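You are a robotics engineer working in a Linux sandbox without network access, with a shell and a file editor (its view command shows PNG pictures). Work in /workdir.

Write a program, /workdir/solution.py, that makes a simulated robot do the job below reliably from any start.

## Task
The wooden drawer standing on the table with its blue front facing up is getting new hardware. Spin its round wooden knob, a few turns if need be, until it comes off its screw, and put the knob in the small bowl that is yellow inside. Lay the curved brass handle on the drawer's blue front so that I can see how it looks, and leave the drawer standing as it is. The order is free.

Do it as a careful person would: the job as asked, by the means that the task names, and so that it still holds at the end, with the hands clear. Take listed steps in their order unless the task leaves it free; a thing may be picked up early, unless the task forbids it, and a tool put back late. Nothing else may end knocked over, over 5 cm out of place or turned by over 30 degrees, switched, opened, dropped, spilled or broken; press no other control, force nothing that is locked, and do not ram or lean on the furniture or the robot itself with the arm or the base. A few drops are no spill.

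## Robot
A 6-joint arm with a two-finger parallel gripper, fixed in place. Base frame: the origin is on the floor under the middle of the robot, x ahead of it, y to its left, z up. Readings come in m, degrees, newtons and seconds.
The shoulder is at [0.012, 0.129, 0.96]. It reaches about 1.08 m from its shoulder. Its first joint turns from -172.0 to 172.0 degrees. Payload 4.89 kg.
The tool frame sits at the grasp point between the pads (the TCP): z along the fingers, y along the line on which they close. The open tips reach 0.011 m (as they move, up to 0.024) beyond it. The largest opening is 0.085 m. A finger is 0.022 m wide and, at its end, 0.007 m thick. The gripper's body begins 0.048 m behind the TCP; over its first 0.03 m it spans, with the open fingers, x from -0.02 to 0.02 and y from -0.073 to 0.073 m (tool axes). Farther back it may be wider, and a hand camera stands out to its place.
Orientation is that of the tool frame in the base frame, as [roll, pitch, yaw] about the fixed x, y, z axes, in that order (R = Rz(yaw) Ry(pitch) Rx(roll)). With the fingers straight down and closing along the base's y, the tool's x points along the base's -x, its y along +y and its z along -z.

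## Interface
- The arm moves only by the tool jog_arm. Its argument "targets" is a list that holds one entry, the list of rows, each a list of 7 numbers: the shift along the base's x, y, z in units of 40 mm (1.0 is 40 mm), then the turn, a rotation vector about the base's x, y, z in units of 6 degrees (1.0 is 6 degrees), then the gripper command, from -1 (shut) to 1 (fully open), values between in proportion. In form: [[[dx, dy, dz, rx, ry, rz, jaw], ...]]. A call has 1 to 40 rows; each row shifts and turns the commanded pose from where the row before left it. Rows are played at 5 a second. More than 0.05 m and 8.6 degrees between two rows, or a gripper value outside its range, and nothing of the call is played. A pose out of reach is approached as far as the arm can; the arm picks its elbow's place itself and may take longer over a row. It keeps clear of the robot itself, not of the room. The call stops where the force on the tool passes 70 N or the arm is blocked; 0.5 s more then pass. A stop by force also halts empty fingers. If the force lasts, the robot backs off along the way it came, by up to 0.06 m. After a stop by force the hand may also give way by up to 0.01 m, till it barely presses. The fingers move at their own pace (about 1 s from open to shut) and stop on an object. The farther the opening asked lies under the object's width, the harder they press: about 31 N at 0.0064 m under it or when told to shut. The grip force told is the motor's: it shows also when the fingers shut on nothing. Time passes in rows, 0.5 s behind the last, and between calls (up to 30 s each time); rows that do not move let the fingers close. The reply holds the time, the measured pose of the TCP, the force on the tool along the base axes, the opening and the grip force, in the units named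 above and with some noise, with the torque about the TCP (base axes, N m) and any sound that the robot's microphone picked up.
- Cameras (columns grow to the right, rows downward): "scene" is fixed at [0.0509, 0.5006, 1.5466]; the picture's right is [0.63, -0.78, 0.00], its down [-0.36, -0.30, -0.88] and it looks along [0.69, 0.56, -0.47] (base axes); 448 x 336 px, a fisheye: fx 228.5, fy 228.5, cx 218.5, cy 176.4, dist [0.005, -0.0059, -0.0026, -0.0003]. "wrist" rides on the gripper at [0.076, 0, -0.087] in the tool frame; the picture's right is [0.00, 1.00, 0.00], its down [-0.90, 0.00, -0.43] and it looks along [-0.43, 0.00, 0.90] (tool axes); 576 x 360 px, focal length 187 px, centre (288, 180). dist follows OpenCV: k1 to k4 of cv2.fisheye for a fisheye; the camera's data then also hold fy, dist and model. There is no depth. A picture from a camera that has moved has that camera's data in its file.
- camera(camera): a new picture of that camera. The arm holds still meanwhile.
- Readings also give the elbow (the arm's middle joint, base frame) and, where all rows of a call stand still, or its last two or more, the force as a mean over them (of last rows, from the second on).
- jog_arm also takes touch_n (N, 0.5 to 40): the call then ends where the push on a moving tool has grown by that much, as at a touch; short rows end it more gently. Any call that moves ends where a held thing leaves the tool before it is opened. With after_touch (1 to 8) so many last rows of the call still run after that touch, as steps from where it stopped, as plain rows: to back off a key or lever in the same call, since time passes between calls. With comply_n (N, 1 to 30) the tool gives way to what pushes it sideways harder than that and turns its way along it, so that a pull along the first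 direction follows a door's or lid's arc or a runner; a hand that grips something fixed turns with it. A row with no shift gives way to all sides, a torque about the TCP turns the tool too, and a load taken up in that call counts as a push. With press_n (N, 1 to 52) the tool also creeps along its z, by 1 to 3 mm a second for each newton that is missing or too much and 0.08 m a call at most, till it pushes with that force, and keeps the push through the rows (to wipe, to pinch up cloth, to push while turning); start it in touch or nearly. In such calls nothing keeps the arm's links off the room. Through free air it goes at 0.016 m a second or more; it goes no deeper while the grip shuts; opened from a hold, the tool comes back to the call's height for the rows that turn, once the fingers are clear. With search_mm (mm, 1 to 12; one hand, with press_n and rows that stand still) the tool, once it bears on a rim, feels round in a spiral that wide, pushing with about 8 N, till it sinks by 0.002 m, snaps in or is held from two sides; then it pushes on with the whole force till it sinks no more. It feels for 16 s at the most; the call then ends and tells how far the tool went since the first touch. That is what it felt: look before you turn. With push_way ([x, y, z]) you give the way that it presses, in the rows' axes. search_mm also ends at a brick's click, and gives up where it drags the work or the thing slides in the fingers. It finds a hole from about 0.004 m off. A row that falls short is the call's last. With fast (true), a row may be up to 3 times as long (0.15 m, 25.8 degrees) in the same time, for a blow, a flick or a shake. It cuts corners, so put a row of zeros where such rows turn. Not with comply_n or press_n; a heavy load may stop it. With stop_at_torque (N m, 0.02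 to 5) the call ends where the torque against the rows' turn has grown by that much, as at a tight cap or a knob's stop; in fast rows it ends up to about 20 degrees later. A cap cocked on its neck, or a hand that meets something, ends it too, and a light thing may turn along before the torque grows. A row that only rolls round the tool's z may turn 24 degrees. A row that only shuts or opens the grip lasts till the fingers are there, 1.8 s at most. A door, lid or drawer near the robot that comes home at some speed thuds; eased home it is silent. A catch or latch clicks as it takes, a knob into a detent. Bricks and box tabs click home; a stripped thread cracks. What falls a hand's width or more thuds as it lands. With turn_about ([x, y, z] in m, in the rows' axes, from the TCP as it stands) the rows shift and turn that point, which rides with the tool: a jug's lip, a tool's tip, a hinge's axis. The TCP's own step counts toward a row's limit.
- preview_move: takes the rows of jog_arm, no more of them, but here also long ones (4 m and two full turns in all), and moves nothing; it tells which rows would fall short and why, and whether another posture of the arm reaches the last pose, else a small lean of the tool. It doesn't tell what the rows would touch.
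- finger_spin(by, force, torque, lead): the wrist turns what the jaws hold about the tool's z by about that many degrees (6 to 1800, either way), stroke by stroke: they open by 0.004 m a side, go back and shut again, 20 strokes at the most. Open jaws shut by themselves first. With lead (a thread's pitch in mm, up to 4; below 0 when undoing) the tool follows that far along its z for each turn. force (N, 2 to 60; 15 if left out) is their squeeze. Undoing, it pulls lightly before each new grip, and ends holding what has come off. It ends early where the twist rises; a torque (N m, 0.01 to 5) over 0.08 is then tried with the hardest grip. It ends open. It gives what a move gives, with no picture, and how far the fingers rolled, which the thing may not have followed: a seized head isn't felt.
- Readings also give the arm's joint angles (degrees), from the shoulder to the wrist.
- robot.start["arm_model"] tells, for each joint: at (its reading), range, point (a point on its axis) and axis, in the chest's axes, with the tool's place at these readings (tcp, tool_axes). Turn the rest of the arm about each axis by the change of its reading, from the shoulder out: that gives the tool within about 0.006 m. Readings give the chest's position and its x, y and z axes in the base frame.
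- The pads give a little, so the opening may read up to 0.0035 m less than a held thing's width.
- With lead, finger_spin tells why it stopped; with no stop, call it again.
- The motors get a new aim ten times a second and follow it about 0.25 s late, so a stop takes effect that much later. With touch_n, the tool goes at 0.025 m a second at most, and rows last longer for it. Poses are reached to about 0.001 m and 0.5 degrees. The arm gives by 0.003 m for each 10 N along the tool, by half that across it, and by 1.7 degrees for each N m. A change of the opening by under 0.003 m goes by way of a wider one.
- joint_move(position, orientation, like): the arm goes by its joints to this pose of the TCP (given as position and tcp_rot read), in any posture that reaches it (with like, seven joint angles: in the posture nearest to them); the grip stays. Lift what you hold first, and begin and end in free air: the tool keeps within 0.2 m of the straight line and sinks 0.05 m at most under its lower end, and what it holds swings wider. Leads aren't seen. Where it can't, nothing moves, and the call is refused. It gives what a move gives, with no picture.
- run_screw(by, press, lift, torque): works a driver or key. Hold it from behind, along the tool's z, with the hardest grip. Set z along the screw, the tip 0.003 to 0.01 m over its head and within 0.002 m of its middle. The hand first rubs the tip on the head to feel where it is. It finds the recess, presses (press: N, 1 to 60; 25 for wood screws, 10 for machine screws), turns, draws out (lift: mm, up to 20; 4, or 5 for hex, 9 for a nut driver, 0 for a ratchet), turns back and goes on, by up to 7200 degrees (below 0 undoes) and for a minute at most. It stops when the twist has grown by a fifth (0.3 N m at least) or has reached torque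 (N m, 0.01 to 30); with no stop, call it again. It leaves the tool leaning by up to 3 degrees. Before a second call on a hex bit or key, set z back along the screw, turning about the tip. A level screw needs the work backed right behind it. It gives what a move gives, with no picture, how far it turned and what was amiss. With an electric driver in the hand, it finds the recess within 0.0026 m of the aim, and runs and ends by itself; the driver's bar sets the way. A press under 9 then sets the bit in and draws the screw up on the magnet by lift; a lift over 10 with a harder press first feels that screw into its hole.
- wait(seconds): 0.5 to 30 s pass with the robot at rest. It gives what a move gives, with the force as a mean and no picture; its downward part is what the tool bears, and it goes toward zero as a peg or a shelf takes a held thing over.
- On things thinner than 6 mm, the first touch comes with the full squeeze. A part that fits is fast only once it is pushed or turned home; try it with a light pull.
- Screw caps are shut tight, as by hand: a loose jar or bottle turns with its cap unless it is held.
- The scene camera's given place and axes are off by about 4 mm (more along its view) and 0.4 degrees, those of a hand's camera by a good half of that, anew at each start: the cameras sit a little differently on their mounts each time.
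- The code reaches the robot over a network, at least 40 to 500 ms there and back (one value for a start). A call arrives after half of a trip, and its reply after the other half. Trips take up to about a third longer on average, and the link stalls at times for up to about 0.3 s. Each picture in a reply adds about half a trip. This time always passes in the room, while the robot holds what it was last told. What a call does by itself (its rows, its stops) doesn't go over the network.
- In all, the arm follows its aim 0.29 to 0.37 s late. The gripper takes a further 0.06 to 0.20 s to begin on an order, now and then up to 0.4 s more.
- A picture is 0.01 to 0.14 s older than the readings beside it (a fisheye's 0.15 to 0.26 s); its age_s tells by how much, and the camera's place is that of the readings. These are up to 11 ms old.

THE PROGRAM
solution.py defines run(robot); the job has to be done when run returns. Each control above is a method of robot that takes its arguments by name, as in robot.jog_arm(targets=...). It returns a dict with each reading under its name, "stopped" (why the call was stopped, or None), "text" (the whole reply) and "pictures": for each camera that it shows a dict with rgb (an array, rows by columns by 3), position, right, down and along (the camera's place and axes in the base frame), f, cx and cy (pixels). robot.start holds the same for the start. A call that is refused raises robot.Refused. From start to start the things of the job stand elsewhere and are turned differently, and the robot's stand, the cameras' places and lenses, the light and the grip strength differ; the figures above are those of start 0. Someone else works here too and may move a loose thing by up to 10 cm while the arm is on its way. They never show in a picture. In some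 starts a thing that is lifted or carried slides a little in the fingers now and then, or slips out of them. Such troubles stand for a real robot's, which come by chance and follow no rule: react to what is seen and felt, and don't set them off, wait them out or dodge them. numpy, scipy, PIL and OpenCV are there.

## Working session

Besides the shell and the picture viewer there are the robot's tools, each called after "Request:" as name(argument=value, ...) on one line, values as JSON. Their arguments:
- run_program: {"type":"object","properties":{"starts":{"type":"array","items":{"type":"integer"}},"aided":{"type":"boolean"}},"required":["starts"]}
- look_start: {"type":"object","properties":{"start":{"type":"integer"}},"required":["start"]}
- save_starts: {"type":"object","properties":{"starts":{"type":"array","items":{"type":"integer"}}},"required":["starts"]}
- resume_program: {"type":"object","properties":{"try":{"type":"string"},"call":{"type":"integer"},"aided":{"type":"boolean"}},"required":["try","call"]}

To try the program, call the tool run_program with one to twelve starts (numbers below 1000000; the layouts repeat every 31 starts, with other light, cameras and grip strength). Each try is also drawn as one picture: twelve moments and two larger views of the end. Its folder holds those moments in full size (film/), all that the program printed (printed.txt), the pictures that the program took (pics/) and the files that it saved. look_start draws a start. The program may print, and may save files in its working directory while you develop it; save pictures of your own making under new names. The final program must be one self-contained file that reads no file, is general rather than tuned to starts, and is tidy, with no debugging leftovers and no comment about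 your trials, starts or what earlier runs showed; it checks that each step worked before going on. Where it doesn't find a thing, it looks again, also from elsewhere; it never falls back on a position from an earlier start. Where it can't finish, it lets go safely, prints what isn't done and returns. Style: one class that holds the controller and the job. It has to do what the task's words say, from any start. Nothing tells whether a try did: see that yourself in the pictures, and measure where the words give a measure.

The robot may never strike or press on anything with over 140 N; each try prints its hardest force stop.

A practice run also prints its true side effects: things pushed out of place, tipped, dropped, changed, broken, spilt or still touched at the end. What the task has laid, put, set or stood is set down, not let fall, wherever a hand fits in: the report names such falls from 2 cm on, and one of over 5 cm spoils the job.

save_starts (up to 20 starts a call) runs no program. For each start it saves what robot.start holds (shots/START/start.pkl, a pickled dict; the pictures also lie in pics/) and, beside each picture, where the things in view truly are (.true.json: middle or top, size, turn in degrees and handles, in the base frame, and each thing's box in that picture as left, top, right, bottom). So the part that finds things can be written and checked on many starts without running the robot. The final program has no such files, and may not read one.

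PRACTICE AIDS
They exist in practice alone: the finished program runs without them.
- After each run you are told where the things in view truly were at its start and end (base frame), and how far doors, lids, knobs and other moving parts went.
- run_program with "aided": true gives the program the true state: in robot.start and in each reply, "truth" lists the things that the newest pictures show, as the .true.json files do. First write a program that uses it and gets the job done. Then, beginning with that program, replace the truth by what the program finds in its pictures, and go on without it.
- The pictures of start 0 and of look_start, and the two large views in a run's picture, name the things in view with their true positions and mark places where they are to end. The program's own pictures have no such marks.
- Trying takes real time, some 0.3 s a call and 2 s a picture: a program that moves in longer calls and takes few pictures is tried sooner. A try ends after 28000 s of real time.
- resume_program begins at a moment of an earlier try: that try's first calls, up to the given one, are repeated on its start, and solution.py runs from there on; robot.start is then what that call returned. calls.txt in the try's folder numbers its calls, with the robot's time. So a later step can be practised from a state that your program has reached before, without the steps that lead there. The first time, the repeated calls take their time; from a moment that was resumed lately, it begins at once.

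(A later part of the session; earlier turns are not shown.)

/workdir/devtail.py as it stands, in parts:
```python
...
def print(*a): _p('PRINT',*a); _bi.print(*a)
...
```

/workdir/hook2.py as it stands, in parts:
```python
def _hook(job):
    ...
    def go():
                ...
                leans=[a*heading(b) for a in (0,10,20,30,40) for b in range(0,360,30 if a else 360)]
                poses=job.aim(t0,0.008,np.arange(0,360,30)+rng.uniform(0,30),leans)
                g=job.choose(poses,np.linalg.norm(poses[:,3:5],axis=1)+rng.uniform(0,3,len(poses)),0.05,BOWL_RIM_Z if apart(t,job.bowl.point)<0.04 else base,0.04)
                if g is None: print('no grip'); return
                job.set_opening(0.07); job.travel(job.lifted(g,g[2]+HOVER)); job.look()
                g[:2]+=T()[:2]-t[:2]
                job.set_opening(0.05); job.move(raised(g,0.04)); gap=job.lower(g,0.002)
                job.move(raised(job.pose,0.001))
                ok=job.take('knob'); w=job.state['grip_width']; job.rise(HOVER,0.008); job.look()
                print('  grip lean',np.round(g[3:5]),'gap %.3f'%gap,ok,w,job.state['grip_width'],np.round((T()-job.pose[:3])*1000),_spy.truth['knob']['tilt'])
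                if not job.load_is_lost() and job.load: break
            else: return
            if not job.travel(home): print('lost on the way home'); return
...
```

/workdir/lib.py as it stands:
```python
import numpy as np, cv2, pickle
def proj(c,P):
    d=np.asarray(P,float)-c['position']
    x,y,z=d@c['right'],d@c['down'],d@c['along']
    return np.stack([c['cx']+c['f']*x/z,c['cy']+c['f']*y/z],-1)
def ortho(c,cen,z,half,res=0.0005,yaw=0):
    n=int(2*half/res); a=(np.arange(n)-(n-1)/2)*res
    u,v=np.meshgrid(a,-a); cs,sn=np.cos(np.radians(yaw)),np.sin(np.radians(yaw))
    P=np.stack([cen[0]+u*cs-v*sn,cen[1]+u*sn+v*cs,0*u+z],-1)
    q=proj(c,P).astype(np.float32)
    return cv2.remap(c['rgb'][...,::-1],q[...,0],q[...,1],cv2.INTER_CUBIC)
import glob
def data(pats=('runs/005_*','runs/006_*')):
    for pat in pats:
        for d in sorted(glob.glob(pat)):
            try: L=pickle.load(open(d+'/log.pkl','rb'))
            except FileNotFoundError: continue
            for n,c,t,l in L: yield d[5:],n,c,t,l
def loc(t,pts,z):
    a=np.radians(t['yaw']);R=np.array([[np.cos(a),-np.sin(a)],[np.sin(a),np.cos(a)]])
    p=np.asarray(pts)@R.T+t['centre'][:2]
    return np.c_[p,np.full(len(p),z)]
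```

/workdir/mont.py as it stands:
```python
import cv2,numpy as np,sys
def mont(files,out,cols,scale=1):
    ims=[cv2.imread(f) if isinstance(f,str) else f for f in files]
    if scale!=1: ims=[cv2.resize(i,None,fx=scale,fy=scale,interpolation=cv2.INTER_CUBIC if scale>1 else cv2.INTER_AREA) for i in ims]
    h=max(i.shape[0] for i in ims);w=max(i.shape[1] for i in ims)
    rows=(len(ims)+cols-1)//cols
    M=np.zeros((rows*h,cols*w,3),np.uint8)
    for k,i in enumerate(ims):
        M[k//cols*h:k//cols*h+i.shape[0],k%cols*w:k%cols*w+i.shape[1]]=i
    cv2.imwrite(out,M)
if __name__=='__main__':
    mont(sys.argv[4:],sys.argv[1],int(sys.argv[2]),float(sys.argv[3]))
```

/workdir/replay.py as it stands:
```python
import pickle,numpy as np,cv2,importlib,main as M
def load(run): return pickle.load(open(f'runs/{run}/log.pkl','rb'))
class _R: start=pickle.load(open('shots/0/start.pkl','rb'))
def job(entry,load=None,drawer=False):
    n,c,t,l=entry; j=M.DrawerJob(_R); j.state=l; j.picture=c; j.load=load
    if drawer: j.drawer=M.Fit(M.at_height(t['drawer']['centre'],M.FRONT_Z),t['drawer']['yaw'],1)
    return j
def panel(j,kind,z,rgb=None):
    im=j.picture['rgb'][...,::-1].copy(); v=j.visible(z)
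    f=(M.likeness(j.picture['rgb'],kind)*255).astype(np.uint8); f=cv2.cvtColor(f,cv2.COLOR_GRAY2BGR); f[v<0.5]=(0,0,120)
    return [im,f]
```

Request:
run_program(starts=[27,28,29,30,31,32,33,34,35,36,37,38], aided=true)

```text
start 27: the program ran to its end; ended at 230 s after 28 calls; force stops 0; side effects: dresser drawer/cap was dropped, not set down; old wooden knob was let fall 19 cm into its place; picture: runs/010_start27/film.png
truly, at the start (base frame, m): dresser drawer middle [0.622, 0.623, 0.864], turned -45.0 degrees; old wooden knob middle [0.622, 0.623, 0.975], turned -45.0 degrees; small bowl middle [0.41, 0.833, 0.783], turned -56.0 degrees; curved brass handle middle [0.837, 0.456, 0.765], turned -76.0 degrees
truly, at the end (base frame, m): dresser drawer middle [0.622, 0.623, 0.864], turned -45.0 degrees; small bowl middle [0.41, 0.833, 0.783], turned -56.0 degrees; curved brass handle middle [0.837, 0.456, 0.765], turned -76.0 degrees; empty sleeve middle [0.557, 0.871, 0.761], its own corners [[0.593, 0.789, 0.762], [0.646, 0.866, 0.763], [0.523, 0.951, 0.762], [0.47, 0.875, 0.762]], 100% lying open; wrapped cup pull middle [0.478, 1.039, 0.772], turned 145.0 degrees; pull sleeve middle [0.468, 1.045, 0.77], its own corners [[0.438, 1.123, 0.768], [0.381, 1.049, 0.764], [0.504, 0.969, 0.77], [0.551, 1.037, 0.77]], 92% lying open; pull sleeve middle [0.659, 1.013, 0.77], its own corners [[0.584, 0.977, 0.768], [0.662, 0.926, 0.764], [0.73, 1.056, 0.77], [0.659, 1.097, 0.771]], 92% lying open; machine screw middle [0.762, 0.861, 0.763], turned 25.0 degrees; wrapped cup pull middle [0.664, 1.024, 0.772], turned -120.0 degrees; machine screw middle [0.786, 0.838, 0.763], turned 53.0 degrees; machine screw middle [0.782, 0.858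, 0.763], turned 39.0 degrees; machine screw middle [0.804, 0.836, 0.763], turned 67.0 degrees; cross screwdriver middle [0.813, 0.672, 0.775], turned -35.0 degrees; tube cap middle [0.761, 1.074, 0.772], turned -91.0 degrees; gold wax tube middle [0.799, 1.074, 0.767], turned -91.0 degrees; pull sleeve middle [0.349, 1.173, 0.77], its own corners [[0.335, 1.09, 0.769], [0.421, 1.126, 0.764], [0.356, 1.256, 0.77], [0.281, 1.221, 0.77]], 93% lying open
DROP step 0.025 s 0.28 z 0.93 ->z 0.774 strayed 0.119 radial 0.93 bowl 0.16 tilt 66
no grip

start 28: the program ran to its end; ended at 317 s after 70 calls; force stops 0; side effects: none; picture: runs/010_start28/film.png
truly, at the start (base frame, m): dresser drawer middle [0.664, 0.585, 0.864], turned -33.0 degrees; small bowl middle [0.345, 0.837, 0.783], turned -12.0 degrees; curved brass handle middle [0.812, 0.391, 0.765], turned 60.0 degrees
truly, at the end (base frame, m): dresser drawer middle [0.663, 0.585, 0.864], turned -33.0 degrees; old wooden knob middle [0.656, 0.85, 0.773], turned 170.0 degrees; small bowl middle [0.339, 0.846, 0.783], turned -11.0 degrees; empty sleeve middle [0.592, 0.906, 0.761], its own corners [[0.628, 0.824, 0.762], [0.682, 0.901, 0.763], [0.559, 0.986, 0.762], [0.506, 0.91, 0.763]], 100% lying open; pull sleeve middle [0.695, 1.048, 0.77], its own corners [[0.619, 1.012, 0.768], [0.698, 0.962, 0.764], [0.766, 1.091, 0.77], [0.695, 1.132, 0.771]], 92% lying open; cross screwdriver middle [0.849, 0.707, 0.775], turned -35.0 degrees; wrapped cup pull middle [0.7, 1.059, 0.772], turned -120.0 degrees; wrapped cup pull middle [0.514, 1.074, 0.772], turned 145.0 degrees; pull sleeve middle [0.504, 1.08, 0.77], its own corners [[0.474, 1.158, 0.768], [0.417, 1.084, 0.764],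 [0.539, 1.004, 0.77], [0.587, 1.072, 0.77]], 92% lying open; gold wax tube middle [0.835, 1.109, 0.767], turned -91.0 degrees
DROP step 0.025 s 0.38 z 0.91 ->z 0.78 strayed 0.064 radial 0.90 bowl 0.02 tilt 64
  grip lean [0. 0.] gap 0.014 True 0.0228 0.0001 [ -1.  10. -44.] 66
The knob is not in the fingers.
  grip lean [0. 0.] gap 0.014 True 0.0311 0.0307 [ -3.  -2. -20.] 54
DROP step 0.01 s 0.25 z 0.99 ->z 0.773 strayed 0.215 radial 1.04 bowl 0.31 tilt 64
no grip

start 29: the program ran to its end; ended at 285 s after 56 calls; force stops 0; side effects: none; picture: runs/010_start29/film.png
truly, at the start (base frame, m): dresser drawer middle [0.655, 0.444, 0.864], turned 44.0 degrees; old wooden knob middle [0.655, 0.444, 0.975], turned 44.0 degrees; small bowl middle [0.203, 0.842, 0.783], turned 78.0 degrees; curved brass handle middle [0.897, 0.279, 0.765], turned -117.0 degrees
truly, at the end (base frame, m): dresser drawer middle [0.654, 0.443, 0.864], turned 44.0 degrees; old wooden knob middle [0.739, 0.761, 0.775], turned -17.0 degrees; small bowl middle [0.203, 0.842, 0.783], turned 78.0 degrees; machine screw middle [0.762, 0.79, 0.763], turned 25.0 degrees; machine screw middle [0.786, 0.767, 0.763], turned 53.0 degrees; machine screw middle [0.782, 0.787, 0.763], turned 39.0 degrees; machine screw middle [0.804, 0.765, 0.763], turned 67.0 degrees; cross screwdriver middle [0.813, 0.601, 0.775], turned -35.0 degrees; empty sleeve middle [0.557, 0.8, 0.761], its own corners [[0.592, 0.718, 0.762], [0.646, 0.795, 0.763], [0.523, 0.88, 0.761], [0.47, 0.805, 0.763]], 100% lying open; pull sleeve middle [0.659, 0.942, 0.77], its own corners [[0.584, 0.906, 0.768], [0.662, 0.856, 0.764], [0.731, 0.985, 0.77], [0.66, 1.026, 0.771]], 92% lying open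; wrapped cup pull middle [0.664, 0.953, 0.772], turned -120.0 degrees; gold wax tube middle [0.799, 1.003, 0.767], turned -91.0 degrees; wrapped cup pull middle [0.478, 0.968, 0.772], turned 145.0 degrees; tube cap middle [1.012, 0.891, 0.772], turned -91.0 degrees; pull sleeve middle [0.468, 0.974, 0.77], its own corners [[0.438, 1.053, 0.768], [0.381, 0.979, 0.764], [0.504, 0.898, 0.77], [0.551, 0.967, 0.77]], 92% lying open; brass polish tube middle [1.05, 0.891, 0.767], turned -91.0 degrees
DROP step 0.025 s 0.35 z 0.94 ->z 0.775 strayed 0.112 radial 0.84 bowl 0.30 tilt 180
  grip lean [0. 0.] gap -0.002 True 0.0323 0.0323 [ 1.  0. -8.] 179
DROP step 0.01 s 0.10 z 1.01 ->z 0.775 strayed 0.297 radial 1.02 bowl 0.54 tilt 180
no grip

start 30: the program ran to its end; ended at 395 s after 104 calls; force stops 0; side effects: dresser drawer/cap is still touched; dresser drawer/cap was dropped, not set down; old wooden knob was let fall 6 cm into its place; picture: runs/010_start30/film.png
truly, at the start (base frame, m): dresser drawer middle [0.587, 0.587, 0.864], turned -45.0 degrees; old wooden knob middle [0.587, 0.587, 0.975], turned -45.0 degrees; small bowl middle [0.366, 0.82, 0.783], turned 139.0 degrees; curved brass handle middle [0.793, 0.451, 0.765], turned -2.0 degrees
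truly, at the end (base frame, m): dresser drawer middle [0.587, 0.586, 0.864], turned -45.0 degrees; old wooden knob middle [0.59, 0.587, 1.028], turned 92.0 degrees; small bowl middle [0.365, 0.82, 0.783], turned 138.0 degrees; cross screwdriver middle [0.778, 0.636, 0.775], turned -35.0 degrees; empty sleeve middle [0.522, 0.836, 0.761], its own corners [[0.557, 0.753, 0.762], [0.611, 0.83, 0.763], [0.488, 0.915, 0.761], [0.435, 0.84, 0.763]], 100% lying open; machine screw middle [0.751, 0.802, 0.763], turned 53.0 degrees; machine screw middle [0.727, 0.825, 0.763], turned 25.0 degrees; machine screw middle [0.747, 0.822, 0.763], turned 39.0 degrees
DROP step 0.025 s 0.05 z 1.04 ->z 0.975 strayed 0.049 radial 0.84 bowl 0.26 tilt 180
  grip lean [0. 0.] gap -0.002 True 0.0324 0.0324 [ 0.  1. -8.] 180
DROP step 0.01 s 0.04 z 1.04 ->z 0.975 strayed 0.009 radial 0.80 bowl 0.27 tilt 180
  grip lean [0. 0.] gap -0.002 True 0.0322 0.0322 [ 0.  0. -6.] 176
DROP step 0.025 s 0.25 z 0.97 ->z 0.773 strayed 0.069 radial 0.77 bowl 0.12 tilt 64
  grip lean [ 5. -9.] gap -0.000 True 0.0349 0.0349 [  0.  -1. -12.] 65
DROP step 0.01 s 0.18 z 1.03 ->z 0.775 strayed 0.120 radial 0.71 bowl 0.20 tilt 180
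  grip lean [10. 17.] gap 0.002 True 0.0325 0.0325 [  0.   2. -12.] 179

start 31: the program ran to its end; ended at 323 s after 75 calls; force stops 0; side effects: none; picture: runs/010_start31/film.png
truly, at the start (base frame, m): dresser drawer middle [0.589, 0.607, 0.864], turned 147.0 degrees; old wooden knob middle [0.589, 0.607, 0.975], turned 147.0 degrees; small bowl middle [0.268, 0.868, 0.783], turned -93.0 degrees; curved brass handle middle [0.777, 0.38, 0.765], turned 154.0 degrees
truly, at the end (base frame, m): dresser drawer middle [0.589, 0.607, 0.864], turned 147.0 degrees; small bowl middle [0.268, 0.868, 0.783], turned -93.0 degrees; curved brass handle middle [0.777, 0.38, 0.765], turned 154.0 degrees; empty sleeve middle [0.557, 0.871, 0.761], its own corners [[0.592, 0.789, 0.762], [0.646, 0.866, 0.763], [0.523, 0.951, 0.761], [0.47, 0.875, 0.763]], 100% lying open; machine screw middle [0.762, 0.861, 0.763], turned 25.0 degrees; machine screw middle [0.804, 0.836, 0.763], turned 67.0 degrees; pull sleeve middle [0.659, 1.013, 0.77], its own corners [[0.584, 0.977, 0.768], [0.662, 0.926, 0.764], [0.73, 1.056, 0.77], [0.659, 1.097, 0.771]], 92% lying open; wrapped cup pull middle [0.664, 1.024, 0.772], turned -120.0 degrees; wrapped cup pull middle [0.478, 1.039, 0.772], turned 145.0 degrees; pull sleeve middle [0.468, 1.045, 0.77], its own corners [[0.438, 1.123, 0.768], [0.381, 1.049, 0.764], [0.504, 0.969, 0.77], [0.551, 1.037, 0.77]], 92% lying open; tube cap middle [0.761, 1.074, 0.772], turned -91.0 degrees; gold wax tube middle [0.799, 1.074, 0.767], turned -91.0 degrees
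DROP step 0.025 s 0.12 z 1.04 ->z 0.973 strayed 0.024 radial 0.82 bowl 0.31 tilt 64
  grip lean [0. 0.] gap -0.002 True 0.0344 0.0344 [  1.  -0. -10.] 64
DROP step 0.01 s 0.39 z 0.92 ->z 0.773 strayed 0.045 radial 0.82 bowl 0.09 tilt 64
  grip lean [0. 0.] gap -0.003 True 0.0338 0.0338 [-0.  1. -9.] 64
DROP step 0.025 s 0.27 z 0.98 ->z 0.773 strayed 0.283 radial 0.91 bowl 0.42 tilt 64
no grip

start 32: the program ran to its end; ended at 278 s after 44 calls; force stops 0; side effects: dresser drawer/cap on the floor; picture: runs/010_start32/film.png
truly, at the start (base frame, m): dresser drawer middle [0.681, 0.497, 0.864], turned -128.0 degrees; old wooden knob middle [0.681, 0.497, 0.975], turned -128.0 degrees; small bowl middle [0.296, 0.967, 0.783], turned 76.0 degrees; curved brass handle middle [0.767, 0.356, 0.765], turned 173.0 degrees
truly, at the end (base frame, m): dresser drawer middle [0.68, 0.497, 0.864], turned -128.0 degrees; old wooden knob middle [0.219, 0.484, 0.023], turned 66.0 degrees; small bowl middle [0.296, 0.967, 0.783], turned 76.0 degrees; curved brass handle middle [0.767, 0.356, 0.765], turned 173.0 degrees; empty sleeve middle [0.592, 0.836, 0.761], its own corners [[0.628, 0.754, 0.762], [0.681, 0.831, 0.763], [0.559, 0.915, 0.761], [0.506, 0.84, 0.763]], 100% lying open; wrapped cup pull middle [0.513, 1.003, 0.772], turned 145.0 degrees; pull sleeve middle [0.503, 1.009, 0.77], its own corners [[0.474, 1.088, 0.768], [0.417, 1.014, 0.764], [0.539, 0.934, 0.77], [0.587, 1.002, 0.77]], 92% lying open
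DROP step 0.025 s 0.37 z 0.94 ->z 0.774 strayed 0.113 radial 0.85 bowl 0.15 tilt 65
  grip lean [0. 0.] gap -0.003 True 0.0324 0.0324 [ 1. -1. -9.] 66
lost on the way home

start 33: the program ran to its end; ended at 328 s after 70 calls; force stops 0; side effects: dresser drawer/cap was dropped, not set down; picture: runs/010_start33/film.png
truly, at the start (base frame, m): dresser drawer middle [0.657, 0.547, 0.864], turned -12.0 degrees; old wooden knob middle [0.657, 0.547, 0.975], turned -12.0 degrees; small bowl middle [0.336, 0.832, 0.783], turned 150.0 degrees; curved brass handle middle [0.84, 0.375, 0.765], turned 132.0 degrees
truly, at the end (base frame, m): dresser drawer middle [0.655, 0.545, 0.864], turned -12.0 degrees; old wooden knob middle [0.608, 1.025, 0.774], turned -158.0 degrees; small bowl middle [0.336, 0.832, 0.783], turned 150.0 degrees; empty sleeve middle [0.557, 0.871, 0.761], its own corners [[0.593, 0.789, 0.762], [0.647, 0.865, 0.763], [0.524, 0.951, 0.762], [0.471, 0.875, 0.763]], 100% lying open; wrapped cup pull middle [0.478, 1.039, 0.772], turned 145.0 degrees; pull sleeve middle [0.468, 1.045, 0.769], its own corners [[0.438, 1.123, 0.767], [0.382, 1.049, 0.764], [0.503, 0.968, 0.768], [0.552, 1.039, 0.77]], 95% lying open; pull sleeve middle [0.661, 1.012, 0.769], its own corners [[0.585, 0.977, 0.771], [0.662, 0.926, 0.763], [0.731, 1.055, 0.77], [0.661, 1.096, 0.771]], 91% lying open; wrapped cup pull middle [0.665, 1.023, 0.772], turned -120.0 degrees; machine screw middle [0.762, 0.86, 0.763], turned 25.0 degrees; tube cap middle [0.762, 1.073, 0.772], turned -91.0 degrees; machine screw middle [0.783, 0.857, 0.763], turned 39.0 degrees; pull sleeve middle [0.35, 1.173, 0.77], its own corners [[0.336, 1.09, 0.769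], [0.422, 1.125, 0.764], [0.356, 1.256, 0.77], [0.281, 1.221, 0.77]], 93% lying open; machine screw middle [0.786, 0.837, 0.763], turned 53.0 degrees; wrapped cup pull middle [0.344, 1.183, 0.772], turned -65.0 degrees; machine screw middle [0.804, 0.836, 0.763], turned 67.0 degrees; gold wax tube middle [0.8, 1.073, 0.767], turned -91.0 degrees
DROP step 0.025 s 0.34 z 0.94 ->z 0.773 strayed 0.029 radial 0.87 bowl 0.09 tilt 64
  grip lean [0. 0.] gap -0.002 True 0.0343 0.0343 [ -1.   1. -10.] 64
DROP step 0.01 s 0.23 z 1.01 ->z 0.775 strayed 0.117 radial 0.73 bowl 0.18 tilt 180
  grip lean [0. 0.] gap -0.002 True 0.0324 0.0324 [-1. -1. -9.] 179
DROP step 0.025 s 0.13 z 1.04 ->z 0.774 strayed 0.395 radial 1.16 bowl 0.34 tilt 65
no grip

start 34: the program ran to its end; ended at 253 s after 43 calls; force stops 0; side effects: dresser drawer/cap was dropped, not set down; old wooden knob was let fall 13 cm into its place; picture: runs/010_start34/film.png
truly, at the start (base frame, m): dresser drawer middle [0.622, 0.623, 0.864], turned -45.0 degrees; old wooden knob middle [0.622, 0.623, 0.975], turned -45.0 degrees; small bowl middle [0.27, 0.875, 0.783], turned 57.0 degrees; curved brass handle middle [0.837, 0.422, 0.765], turned 104.0 degrees
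truly, at the end (base frame, m): dresser drawer middle [0.619, 0.621, 0.864], turned -45.0 degrees; old wooden knob middle [0.35, 0.77, 0.773], turned 17.0 degrees; small bowl middle [0.27, 0.875, 0.783], turned 57.0 degrees; empty sleeve middle [0.557, 0.871, 0.761], its own corners [[0.592, 0.789, 0.762], [0.646, 0.866, 0.763], [0.523, 0.951, 0.761], [0.47, 0.875, 0.763]], 100% lying open; wrapped cup pull middle [0.478, 1.039, 0.772], turned 145.0 degrees; pull sleeve middle [0.468, 1.045, 0.77], its own corners [[0.438, 1.123, 0.768], [0.381, 1.049, 0.764], [0.504, 0.969, 0.77], [0.551, 1.037, 0.77]], 92% lying open; machine screw middle [0.762, 0.861, 0.763], turned 25.0 degrees; pull sleeve middle [0.659, 1.013, 0.77], its own corners [[0.584, 0.977, 0.768], [0.662, 0.926, 0.764], [0.73, 1.056, 0.77], [0.659, 1.097, 0.771]], 92% lying open; wrapped cup pull middle [0.664, 1.024, 0.772], turned -120.0 degrees
DROP step 0.025 s 0.38 z 0.92 ->z 0.773 strayed 0.054 radial 0.86 bowl 0.11 tilt 64
  grip lean [0. 0.] gap -0.003 True 0.0318 0.0318 [ -3.  -0. -10.] 64
lost on the way home

start 35: the program ran to its end; ended at 417 s after 113 calls; force stops 0; side effects: none; picture: runs/010_start35/film.png
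truly, at the start (base frame, m): dresser drawer middle [0.721, 0.495, 0.864], turned -57.0 degrees; old wooden knob middle [0.721, 0.495, 0.975], turned -57.0 degrees; small bowl middle [0.256, 0.926, 0.783], turned 74.0 degrees; curved brass handle middle [0.888, 0.317, 0.765], turned -98.0 degrees
truly, at the end (base frame, m): dresser drawer middle [0.719, 0.495, 0.864], turned -57.0 degrees; small bowl middle [0.242, 0.927, 0.783], turned 70.0 degrees; curved brass handle middle [0.888, 0.317, 0.765], turned -98.0 degrees; cross screwdriver middle [0.813, 0.672, 0.775], turned -35.0 degrees; empty sleeve middle [0.557, 0.871, 0.761], its own corners [[0.592, 0.789, 0.762], [0.646, 0.866, 0.763], [0.523, 0.951, 0.761], [0.47, 0.875, 0.763]], 100% lying open; machine screw middle [0.762, 0.861, 0.763], turned 25.0 degrees; machine screw middle [0.782, 0.858, 0.763], turned 39.0 degrees
DROP step 0.025 s 0.56 z 0.91 ->z 0.775 strayed 0.037 radial 0.87 bowl 0.09 tilt 180
  grip lean [0. 0.] gap -0.002 True 0.0326 0.0326 [-1.  0. -8.] 179
DROP step 0.01 s 0.63 z 0.89 ->z 0.783 strayed 0.050 radial 0.95 bowl 0.03 tilt 51
  grip lean [5. 9.] gap 0.013 True 0.0246 0.0245 [  4.  12. -23.] 56
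DROP step 0.025 s 0.54 z 0.92 ->z 0.774 strayed 0.065 radial 0.91 bowl 0.14 tilt 65
  grip lean [5. 9.] gap 0.001 True 0.0317 0.0317 [  3.  -0. -13.] 65
DROP step 0.01 s 0.27 z 1.03 ->z 0.775 strayed 0.165 radial 0.88 bowl 0.19 tilt 180
  grip lean [0. 0.] gap -0.003 True 0.0324 0.0324 [ 0. -1. -8.] 179
lost on the way home

start 36: the program ran to its end; ended at 397 s after 106 calls; force stops 0; side effects: empty bag was pushed out of place; dresser drawer/cap is still touched; dresser drawer/cap was dropped, not set down; picture: runs/010_start36/film.png
truly, at the start (base frame, m): dresser drawer middle [0.602, 0.486, 0.864], turned -134.0 degrees; old wooden knob middle [0.602, 0.486, 0.975], turned -134.0 degrees; small bowl middle [0.218, 0.906, 0.783], turned -4.0 degrees; curved brass handle middle [0.711, 0.364, 0.765], turned 105.0 degrees
truly, at the end (base frame, m): dresser drawer middle [0.601, 0.486, 0.864], turned -134.0 degrees; old wooden knob middle [0.598, 0.487, 1.03], turned 21.0 degrees; small bowl middle [0.218, 0.906, 0.783], turned -4.0 degrees; curved brass handle middle [0.711, 0.364, 0.765], turned 105.0 degrees
DROP step 0.025 s 0.15 z 0.99 ->z 0.775 strayed 0.076 radial 0.69 bowl 0.46 tilt 180
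  grip lean [ -0. -20.] gap 0.006 True 0.0304 0.0304 [ -4.  -6. -17.] 174
DROP step 0.01 s 0.22 z 0.98 ->z 0.773 strayed 0.069 radial 0.76 bowl 0.41 tilt 64
  grip lean [-9. -5.] gap 0.002 True 0.0327 0.0327 [ -2.   0. -14.] 64
DROP step 0.025 s 0.29 z 0.95 ->z 0.774 strayed 0.174 radial 0.95 bowl 0.31 tilt 64
  grip lean [5. 9.] gap 0.002 True 0.0322 0.0322 [ -1.   1. -13.] 62
DROP step 0.01 s 0.50 z 0.90 ->z 0.777 strayed 0.026 radial 0.87 bowl 0.10 tilt 97
  grip lean [0. 0.] gap -0.001 True 0.0323 0.0323 [-2.  3. -8.] 93

start 37: the program ran to its end; ended at 469 s after 130 calls; force stops 0; side effects: dresser drawer/cap was dropped, not set down; old wooden knob was let fall 10 cm into its place; picture: runs/010_start37/film.png
truly, at the start (base frame, m): dresser drawer middle [0.546, 0.594, 0.864], turned -26.0 degrees; old wooden knob middle [0.546, 0.594, 0.975], turned -26.0 degrees; small bowl middle [0.163, 0.948, 0.783], turned 127.0 degrees; curved brass handle middle [0.756, 0.342, 0.765], turned -95.0 degrees
truly, at the end (base frame, m): dresser drawer middle [0.545, 0.594, 0.864], turned -26.0 degrees; old wooden knob middle [0.138, 0.932, 0.78], turned -83.0 degrees; small bowl middle [0.159, 0.945, 0.783], turned 124.0 degrees; curved brass handle middle [0.756, 0.342, 0.765], turned -95.0 degrees; pull sleeve middle [0.314, 1.208, 0.77], its own corners [[0.3, 1.125, 0.769], [0.387, 1.161, 0.764], [0.321, 1.291, 0.77], [0.246, 1.256, 0.77]], 93% lying open; pull sleeve middle [0.433, 1.08, 0.77], its own corners [[0.403, 1.158, 0.768], [0.347, 1.084, 0.764], [0.469, 1.004, 0.77], [0.516, 1.072, 0.77]], 92% lying open; wrapped cup pull middle [0.309, 1.218, 0.772], turned -65.0 degrees; wrapped cup pull middle [0.443,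 1.074, 0.772], turned 145.0 degrees; empty sleeve middle [0.522, 0.906, 0.761], its own corners [[0.557, 0.824, 0.762], [0.611, 0.901, 0.763], [0.488, 0.986, 0.761], [0.435, 0.911, 0.763]], 100% lying open
DROP step 0.025 s 0.04 z 1.04 ->z 0.977 strayed 0.039 radial 0.74 bowl 0.48 tilt 97
  grip lean [0. 0.] gap -0.002 True 0.034 0.034 [-1.  1. -6.] 97
DROP step 0.01 s 0.18 z 1.04 ->z 0.775 strayed 0.036 radial 0.77 bowl 0.33 tilt 180
  grip lean [ 10. -17.] gap 0.004 True 0.0325 0.0325 [  1.  -4. -15.] 179
DROP step 0.025 s 0.25 z 1.01 ->z 0.773 strayed 0.110 radial 0.76 bowl 0.22 tilt 64
  grip lean [0. 0.] gap -0.002 True 0.0321 0.0321 [ -0.   1. -10.] 64
DROP step 0.01 s 0.52 z 0.89 ->z 0.78 strayed 0.037 radial 0.94 bowl 0.02 tilt 64
The knob is not in the fingers.
  grip lean [ 0. 10.] gap 0.041 False 0.0001 0.0001 [   1.   -0. -116.] 64
The knob is not in the fingers.
  grip lean [ 0. 10.] gap 0.039 False 0.0 0.0 [  -2.    2. -113.] 66
The knob is not in the fingers.
  grip lean [5. 9.] gap 0.042 False 0.0 0.0 [  -1.   -1. -117.] 64

start 38: the program ran to its end; ended at 428 s after 103 calls; force stops 0; side effects: dresser drawer/cap is still touched; dresser drawer/cap was dropped, not set down; picture: runs/010_start38/film.png
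truly, at the start (base frame, m): dresser drawer middle [0.587, 0.587, 0.864], turned -45.0 degrees; old wooden knob middle [0.587, 0.587, 0.975], turned -45.0 degrees; small bowl middle [0.281, 0.737, 0.783], turned 173.0 degrees; curved brass handle middle [0.808, 0.455, 0.765], turned 99.0 degrees
truly, at the end (base frame, m): dresser drawer middle [0.586, 0.587, 0.864], turned -45.0 degrees; old wooden knob middle [0.586, 0.588, 1.03], turned -177.0 degrees; small bowl middle [0.282, 0.739, 0.783], turned 174.0 degrees; curved brass handle middle [0.808, 0.455, 0.765], turned 99.0 degrees; cross screwdriver middle [0.778, 0.636, 0.775], turned -35.0 degrees; empty sleeve middle [0.522, 0.836, 0.761], its own corners [[0.557, 0.753, 0.762], [0.611, 0.83, 0.763], [0.488, 0.915, 0.761], [0.435, 0.84, 0.763]], 100% lying open; machine screw middle [0.751, 0.802, 0.763], turned 53.0 degrees; machine screw middle [0.727, 0.825, 0.763], turned 25.0 degrees; machine screw middle [0.747, 0.822, 0.763], turned 39.0 degrees
DROP step 0.025 s 0.08 z 1.04 ->z 0.973 strayed 0.029 radial 0.79 bowl 0.26 tilt 64
  grip lean [0. 0.] gap -0.001 True 0.035 0.035 [  1.  -1. -11.] 65
DROP step 0.01 s 0.36 z 0.91 ->z 0.782 strayed 0.048 radial 0.78 bowl 0.02 tilt 180
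  grip lean [0. 0.] gap 0.014 True 0.0328 0.0328 [ -1.   1. -16.] 180
DROP step 0.025 s 0.26 z 0.97 ->z 0.775 strayed 0.018 radial 0.76 bowl 0.10 tilt 180
  grip lean [0. 0.] gap -0.003 True 0.0329 0.0329 [ 0.  0. -9.] 179
DROP step 0.01 s 0.25 z 0.99 ->z 0.773 strayed 0.083 radial 0.68 bowl 0.14 tilt 64
  grip lean [0. 0.] gap -0.003 True 0.0337 0.0337 [  0.  -0. -10.] 64
```

```bash
cd /workdir && for s in 32 34 35; do echo == $s; tail -n 7 runs/010_start$s/trace.txt | cut -c1-290; done; grep -H "TRUTH \(drawer\|handle\|bowl\)" runs/010*/trace.txt | cut -c1-150
```

```text
== 32
40 jog_arm 1  t=268 [0.3236, 0.8073, 0.7834] [-180.    0.  155.] q 49.6 87.7 F [1.7, 1.3, 1.8] w 0.0324 24.9  
41 jog_arm 2  t=269 [0.3235, 0.8073, 0.7834] [-180.    0.  155.] q 49.6 87.7 F [0.7, 0.6, 2.1] w 0.0324 24.8  
42 jog_arm 9  t=271 [0.3244, 0.8067, 0.8527] [-180.    0.  155.] q 46.2 87.7 F [-0.2, -0.2, -0.1] w 0.0324 25.1  ('LOAD', array([ 1., -1., -9.]), 66)
43 camera #9
PRINT   grip lean [0. 0.] gap -0.003 True 0.0324 0.0324 [ 1. -1. -9.] 66
44 jog_arm 40  t=278 [0.4505, 0.6971, 1.0449] [-180.   -0.  -92.] q 42.3 -36.6 F [-0.1, 0.5, -0.3] w 0.0001 19.8 ['heard: thud, thud, thud', 'stopped in row 28: the held thing left the tool; the command'] ('LOAD', array([-239., -221., -993.]), 74)
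PRINT lost on the way home
== 34
39 jog_arm 1  t=245 [0.3705, 0.8031, 0.7835] [180.   0. -64.] q 45.4 -56.5 F [1.6, -1.2, 3.1] w 0.0318 23.0  
40 jog_arm 2  t=246 [0.3704, 0.8032, 0.7835] [180.   0. -64.] q 45.4 -56.5 F [1.0, -0.6, 2.4] w 0.0318 22.6  
41 jog_arm 9  t=249 [0.3696, 0.8032, 0.8513] [180.   0. -64.] q 42.2 -56.5 F [-0.4, 1.0, -0.7] w 0.0318 22.7  ('LOAD', array([ -3.,  -0., -10.]), 64)
42 camera #9
PRINT   grip lean [0. 0.] gap -0.003 True 0.0318 0.0318 [ -3.  -0. -10.] 64
43 jog_arm 28  t=253 [0.458, 0.7404, 1.0468] [180.   0. -31.] q 22.3 -96.6 F [0.2, 0.0, -0.2] w 0.0004 18.5 ['heard: thud', 'stopped in row 16: the held thing left the tool; the command'] ('LOAD', array([-108.,   31., -274.]), 64)
PRINT lost on the way home
== 35
109 jog_arm 1  t=407 [0.4068, 0.8066, 0.7835] [180.   0. -92.] q 39.0 -30.0 F [-0.2, 0.6, 2.6] w 0.0324 34.6  
110 jog_arm 2  t=408 [0.4068, 0.8066, 0.7835] [180.   0. -92.] q 39.0 -30.0 F [0.4, -0.2, 3.1] w 0.0324 34.2  
111 jog_arm 9  t=411 [0.4077, 0.8041, 0.8529] [180.   0. -92.] q 36.1 -30.1 F [-0.4, -0.1, 0.1] w 0.0324 33.7  ('LOAD', array([ 0., -1., -8.]), 179)
112 camera #22
PRINT   grip lean [0. 0.] gap -0.003 True 0.0324 0.0324 [ 0. -1. -8.] 179
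113 jog_arm 34  t=417 [0.5758, 0.6364, 1.0421] [-180.    0.   -4.] q 34.9 -134.3 F [-0.1, -0.7, 0.4] w 0.0001 28.9 ['heard: thud, thud', 'stopped in row 28: the held thing left the tool; the command'] ('LOAD', array([ 140.,   12., -268.]), 64)
PRINT lost on the way home
runs/010_start28/trace.txt:   TRUTH bowl [0.345, 0.837, 0.783] -> [0.339, 0.842, 0.791] -13.0 15
runs/010_start28/trace.txt:   TRUTH bowl [0.339, 0.841, 0.786] -> [0.342, 0.839, 0.783] -20.0 0
runs/010_start28/trace.txt:   TRUTH bowl [0.342, 0.839, 0.783] -> [0.336, 0.841, 0.783] -15.0 0
runs/010_start28/trace.txt:   TRUTH bowl [0.336, 0.842, 0.783] -> [0.337, 0.848, 0.79] -15.0 13
runs/010_start28/trace.txt:   TRUTH bowl [0.339, 0.848, 0.787] -> [0.339, 0.846, 0.783] -11.0 0
runs/010_start35/trace.txt:   TRUTH bowl [0.254, 0.926, 0.786] -> [0.248, 0.928, 0.783] 75.0 0
runs/010_start35/trace.txt:   TRUTH bowl [0.248, 0.928, 0.783] -> [0.243, 0.926, 0.783] 70.0 0
runs/010_start37/trace.txt:   TRUTH bowl [0.163, 0.948, 0.784] -> [0.159, 0.946, 0.783] 126.0 0
```

```bash
cd /workdir && cat > loose.py <<'E'
from replay import *
from lib import *
from mont import mont
import glob
def samples(pat='runs/010_*'):
    for d in sorted(glob.glob(pat)):
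        L=pickle.load(open(d+'/log.pkl','rb'))
        for i,e in enumerate(L[5:],5):
            n,c,t,l=e; k=t['knob']
            if k['centre'][2]<0.7 or l['grip_width']<0.05: continue
            if k['tilt']<10 and k['centre'][2]>0.9: continue
            yield d[9:],i,e,np.linalg.norm(np.subtract(l['position'],k['centre']))
if __name__=='__main__':
    ims=[];far=[]
    for r,i,(n,c,t,l),d in samples():
        k=t['knob']['centre']
        if d<0.12: ims.append(ortho(c,k,k[2],0.05,0.0007))
        if d>0.25: far.append(c['rgb'][...,::-1])
    mont(ims,'v/a.png',10,1); mont(far[::3][:12],'v/b.png',3,0.9); print(len(ims),len(far))
E
python3 loose.py
```

```text
31 28
```

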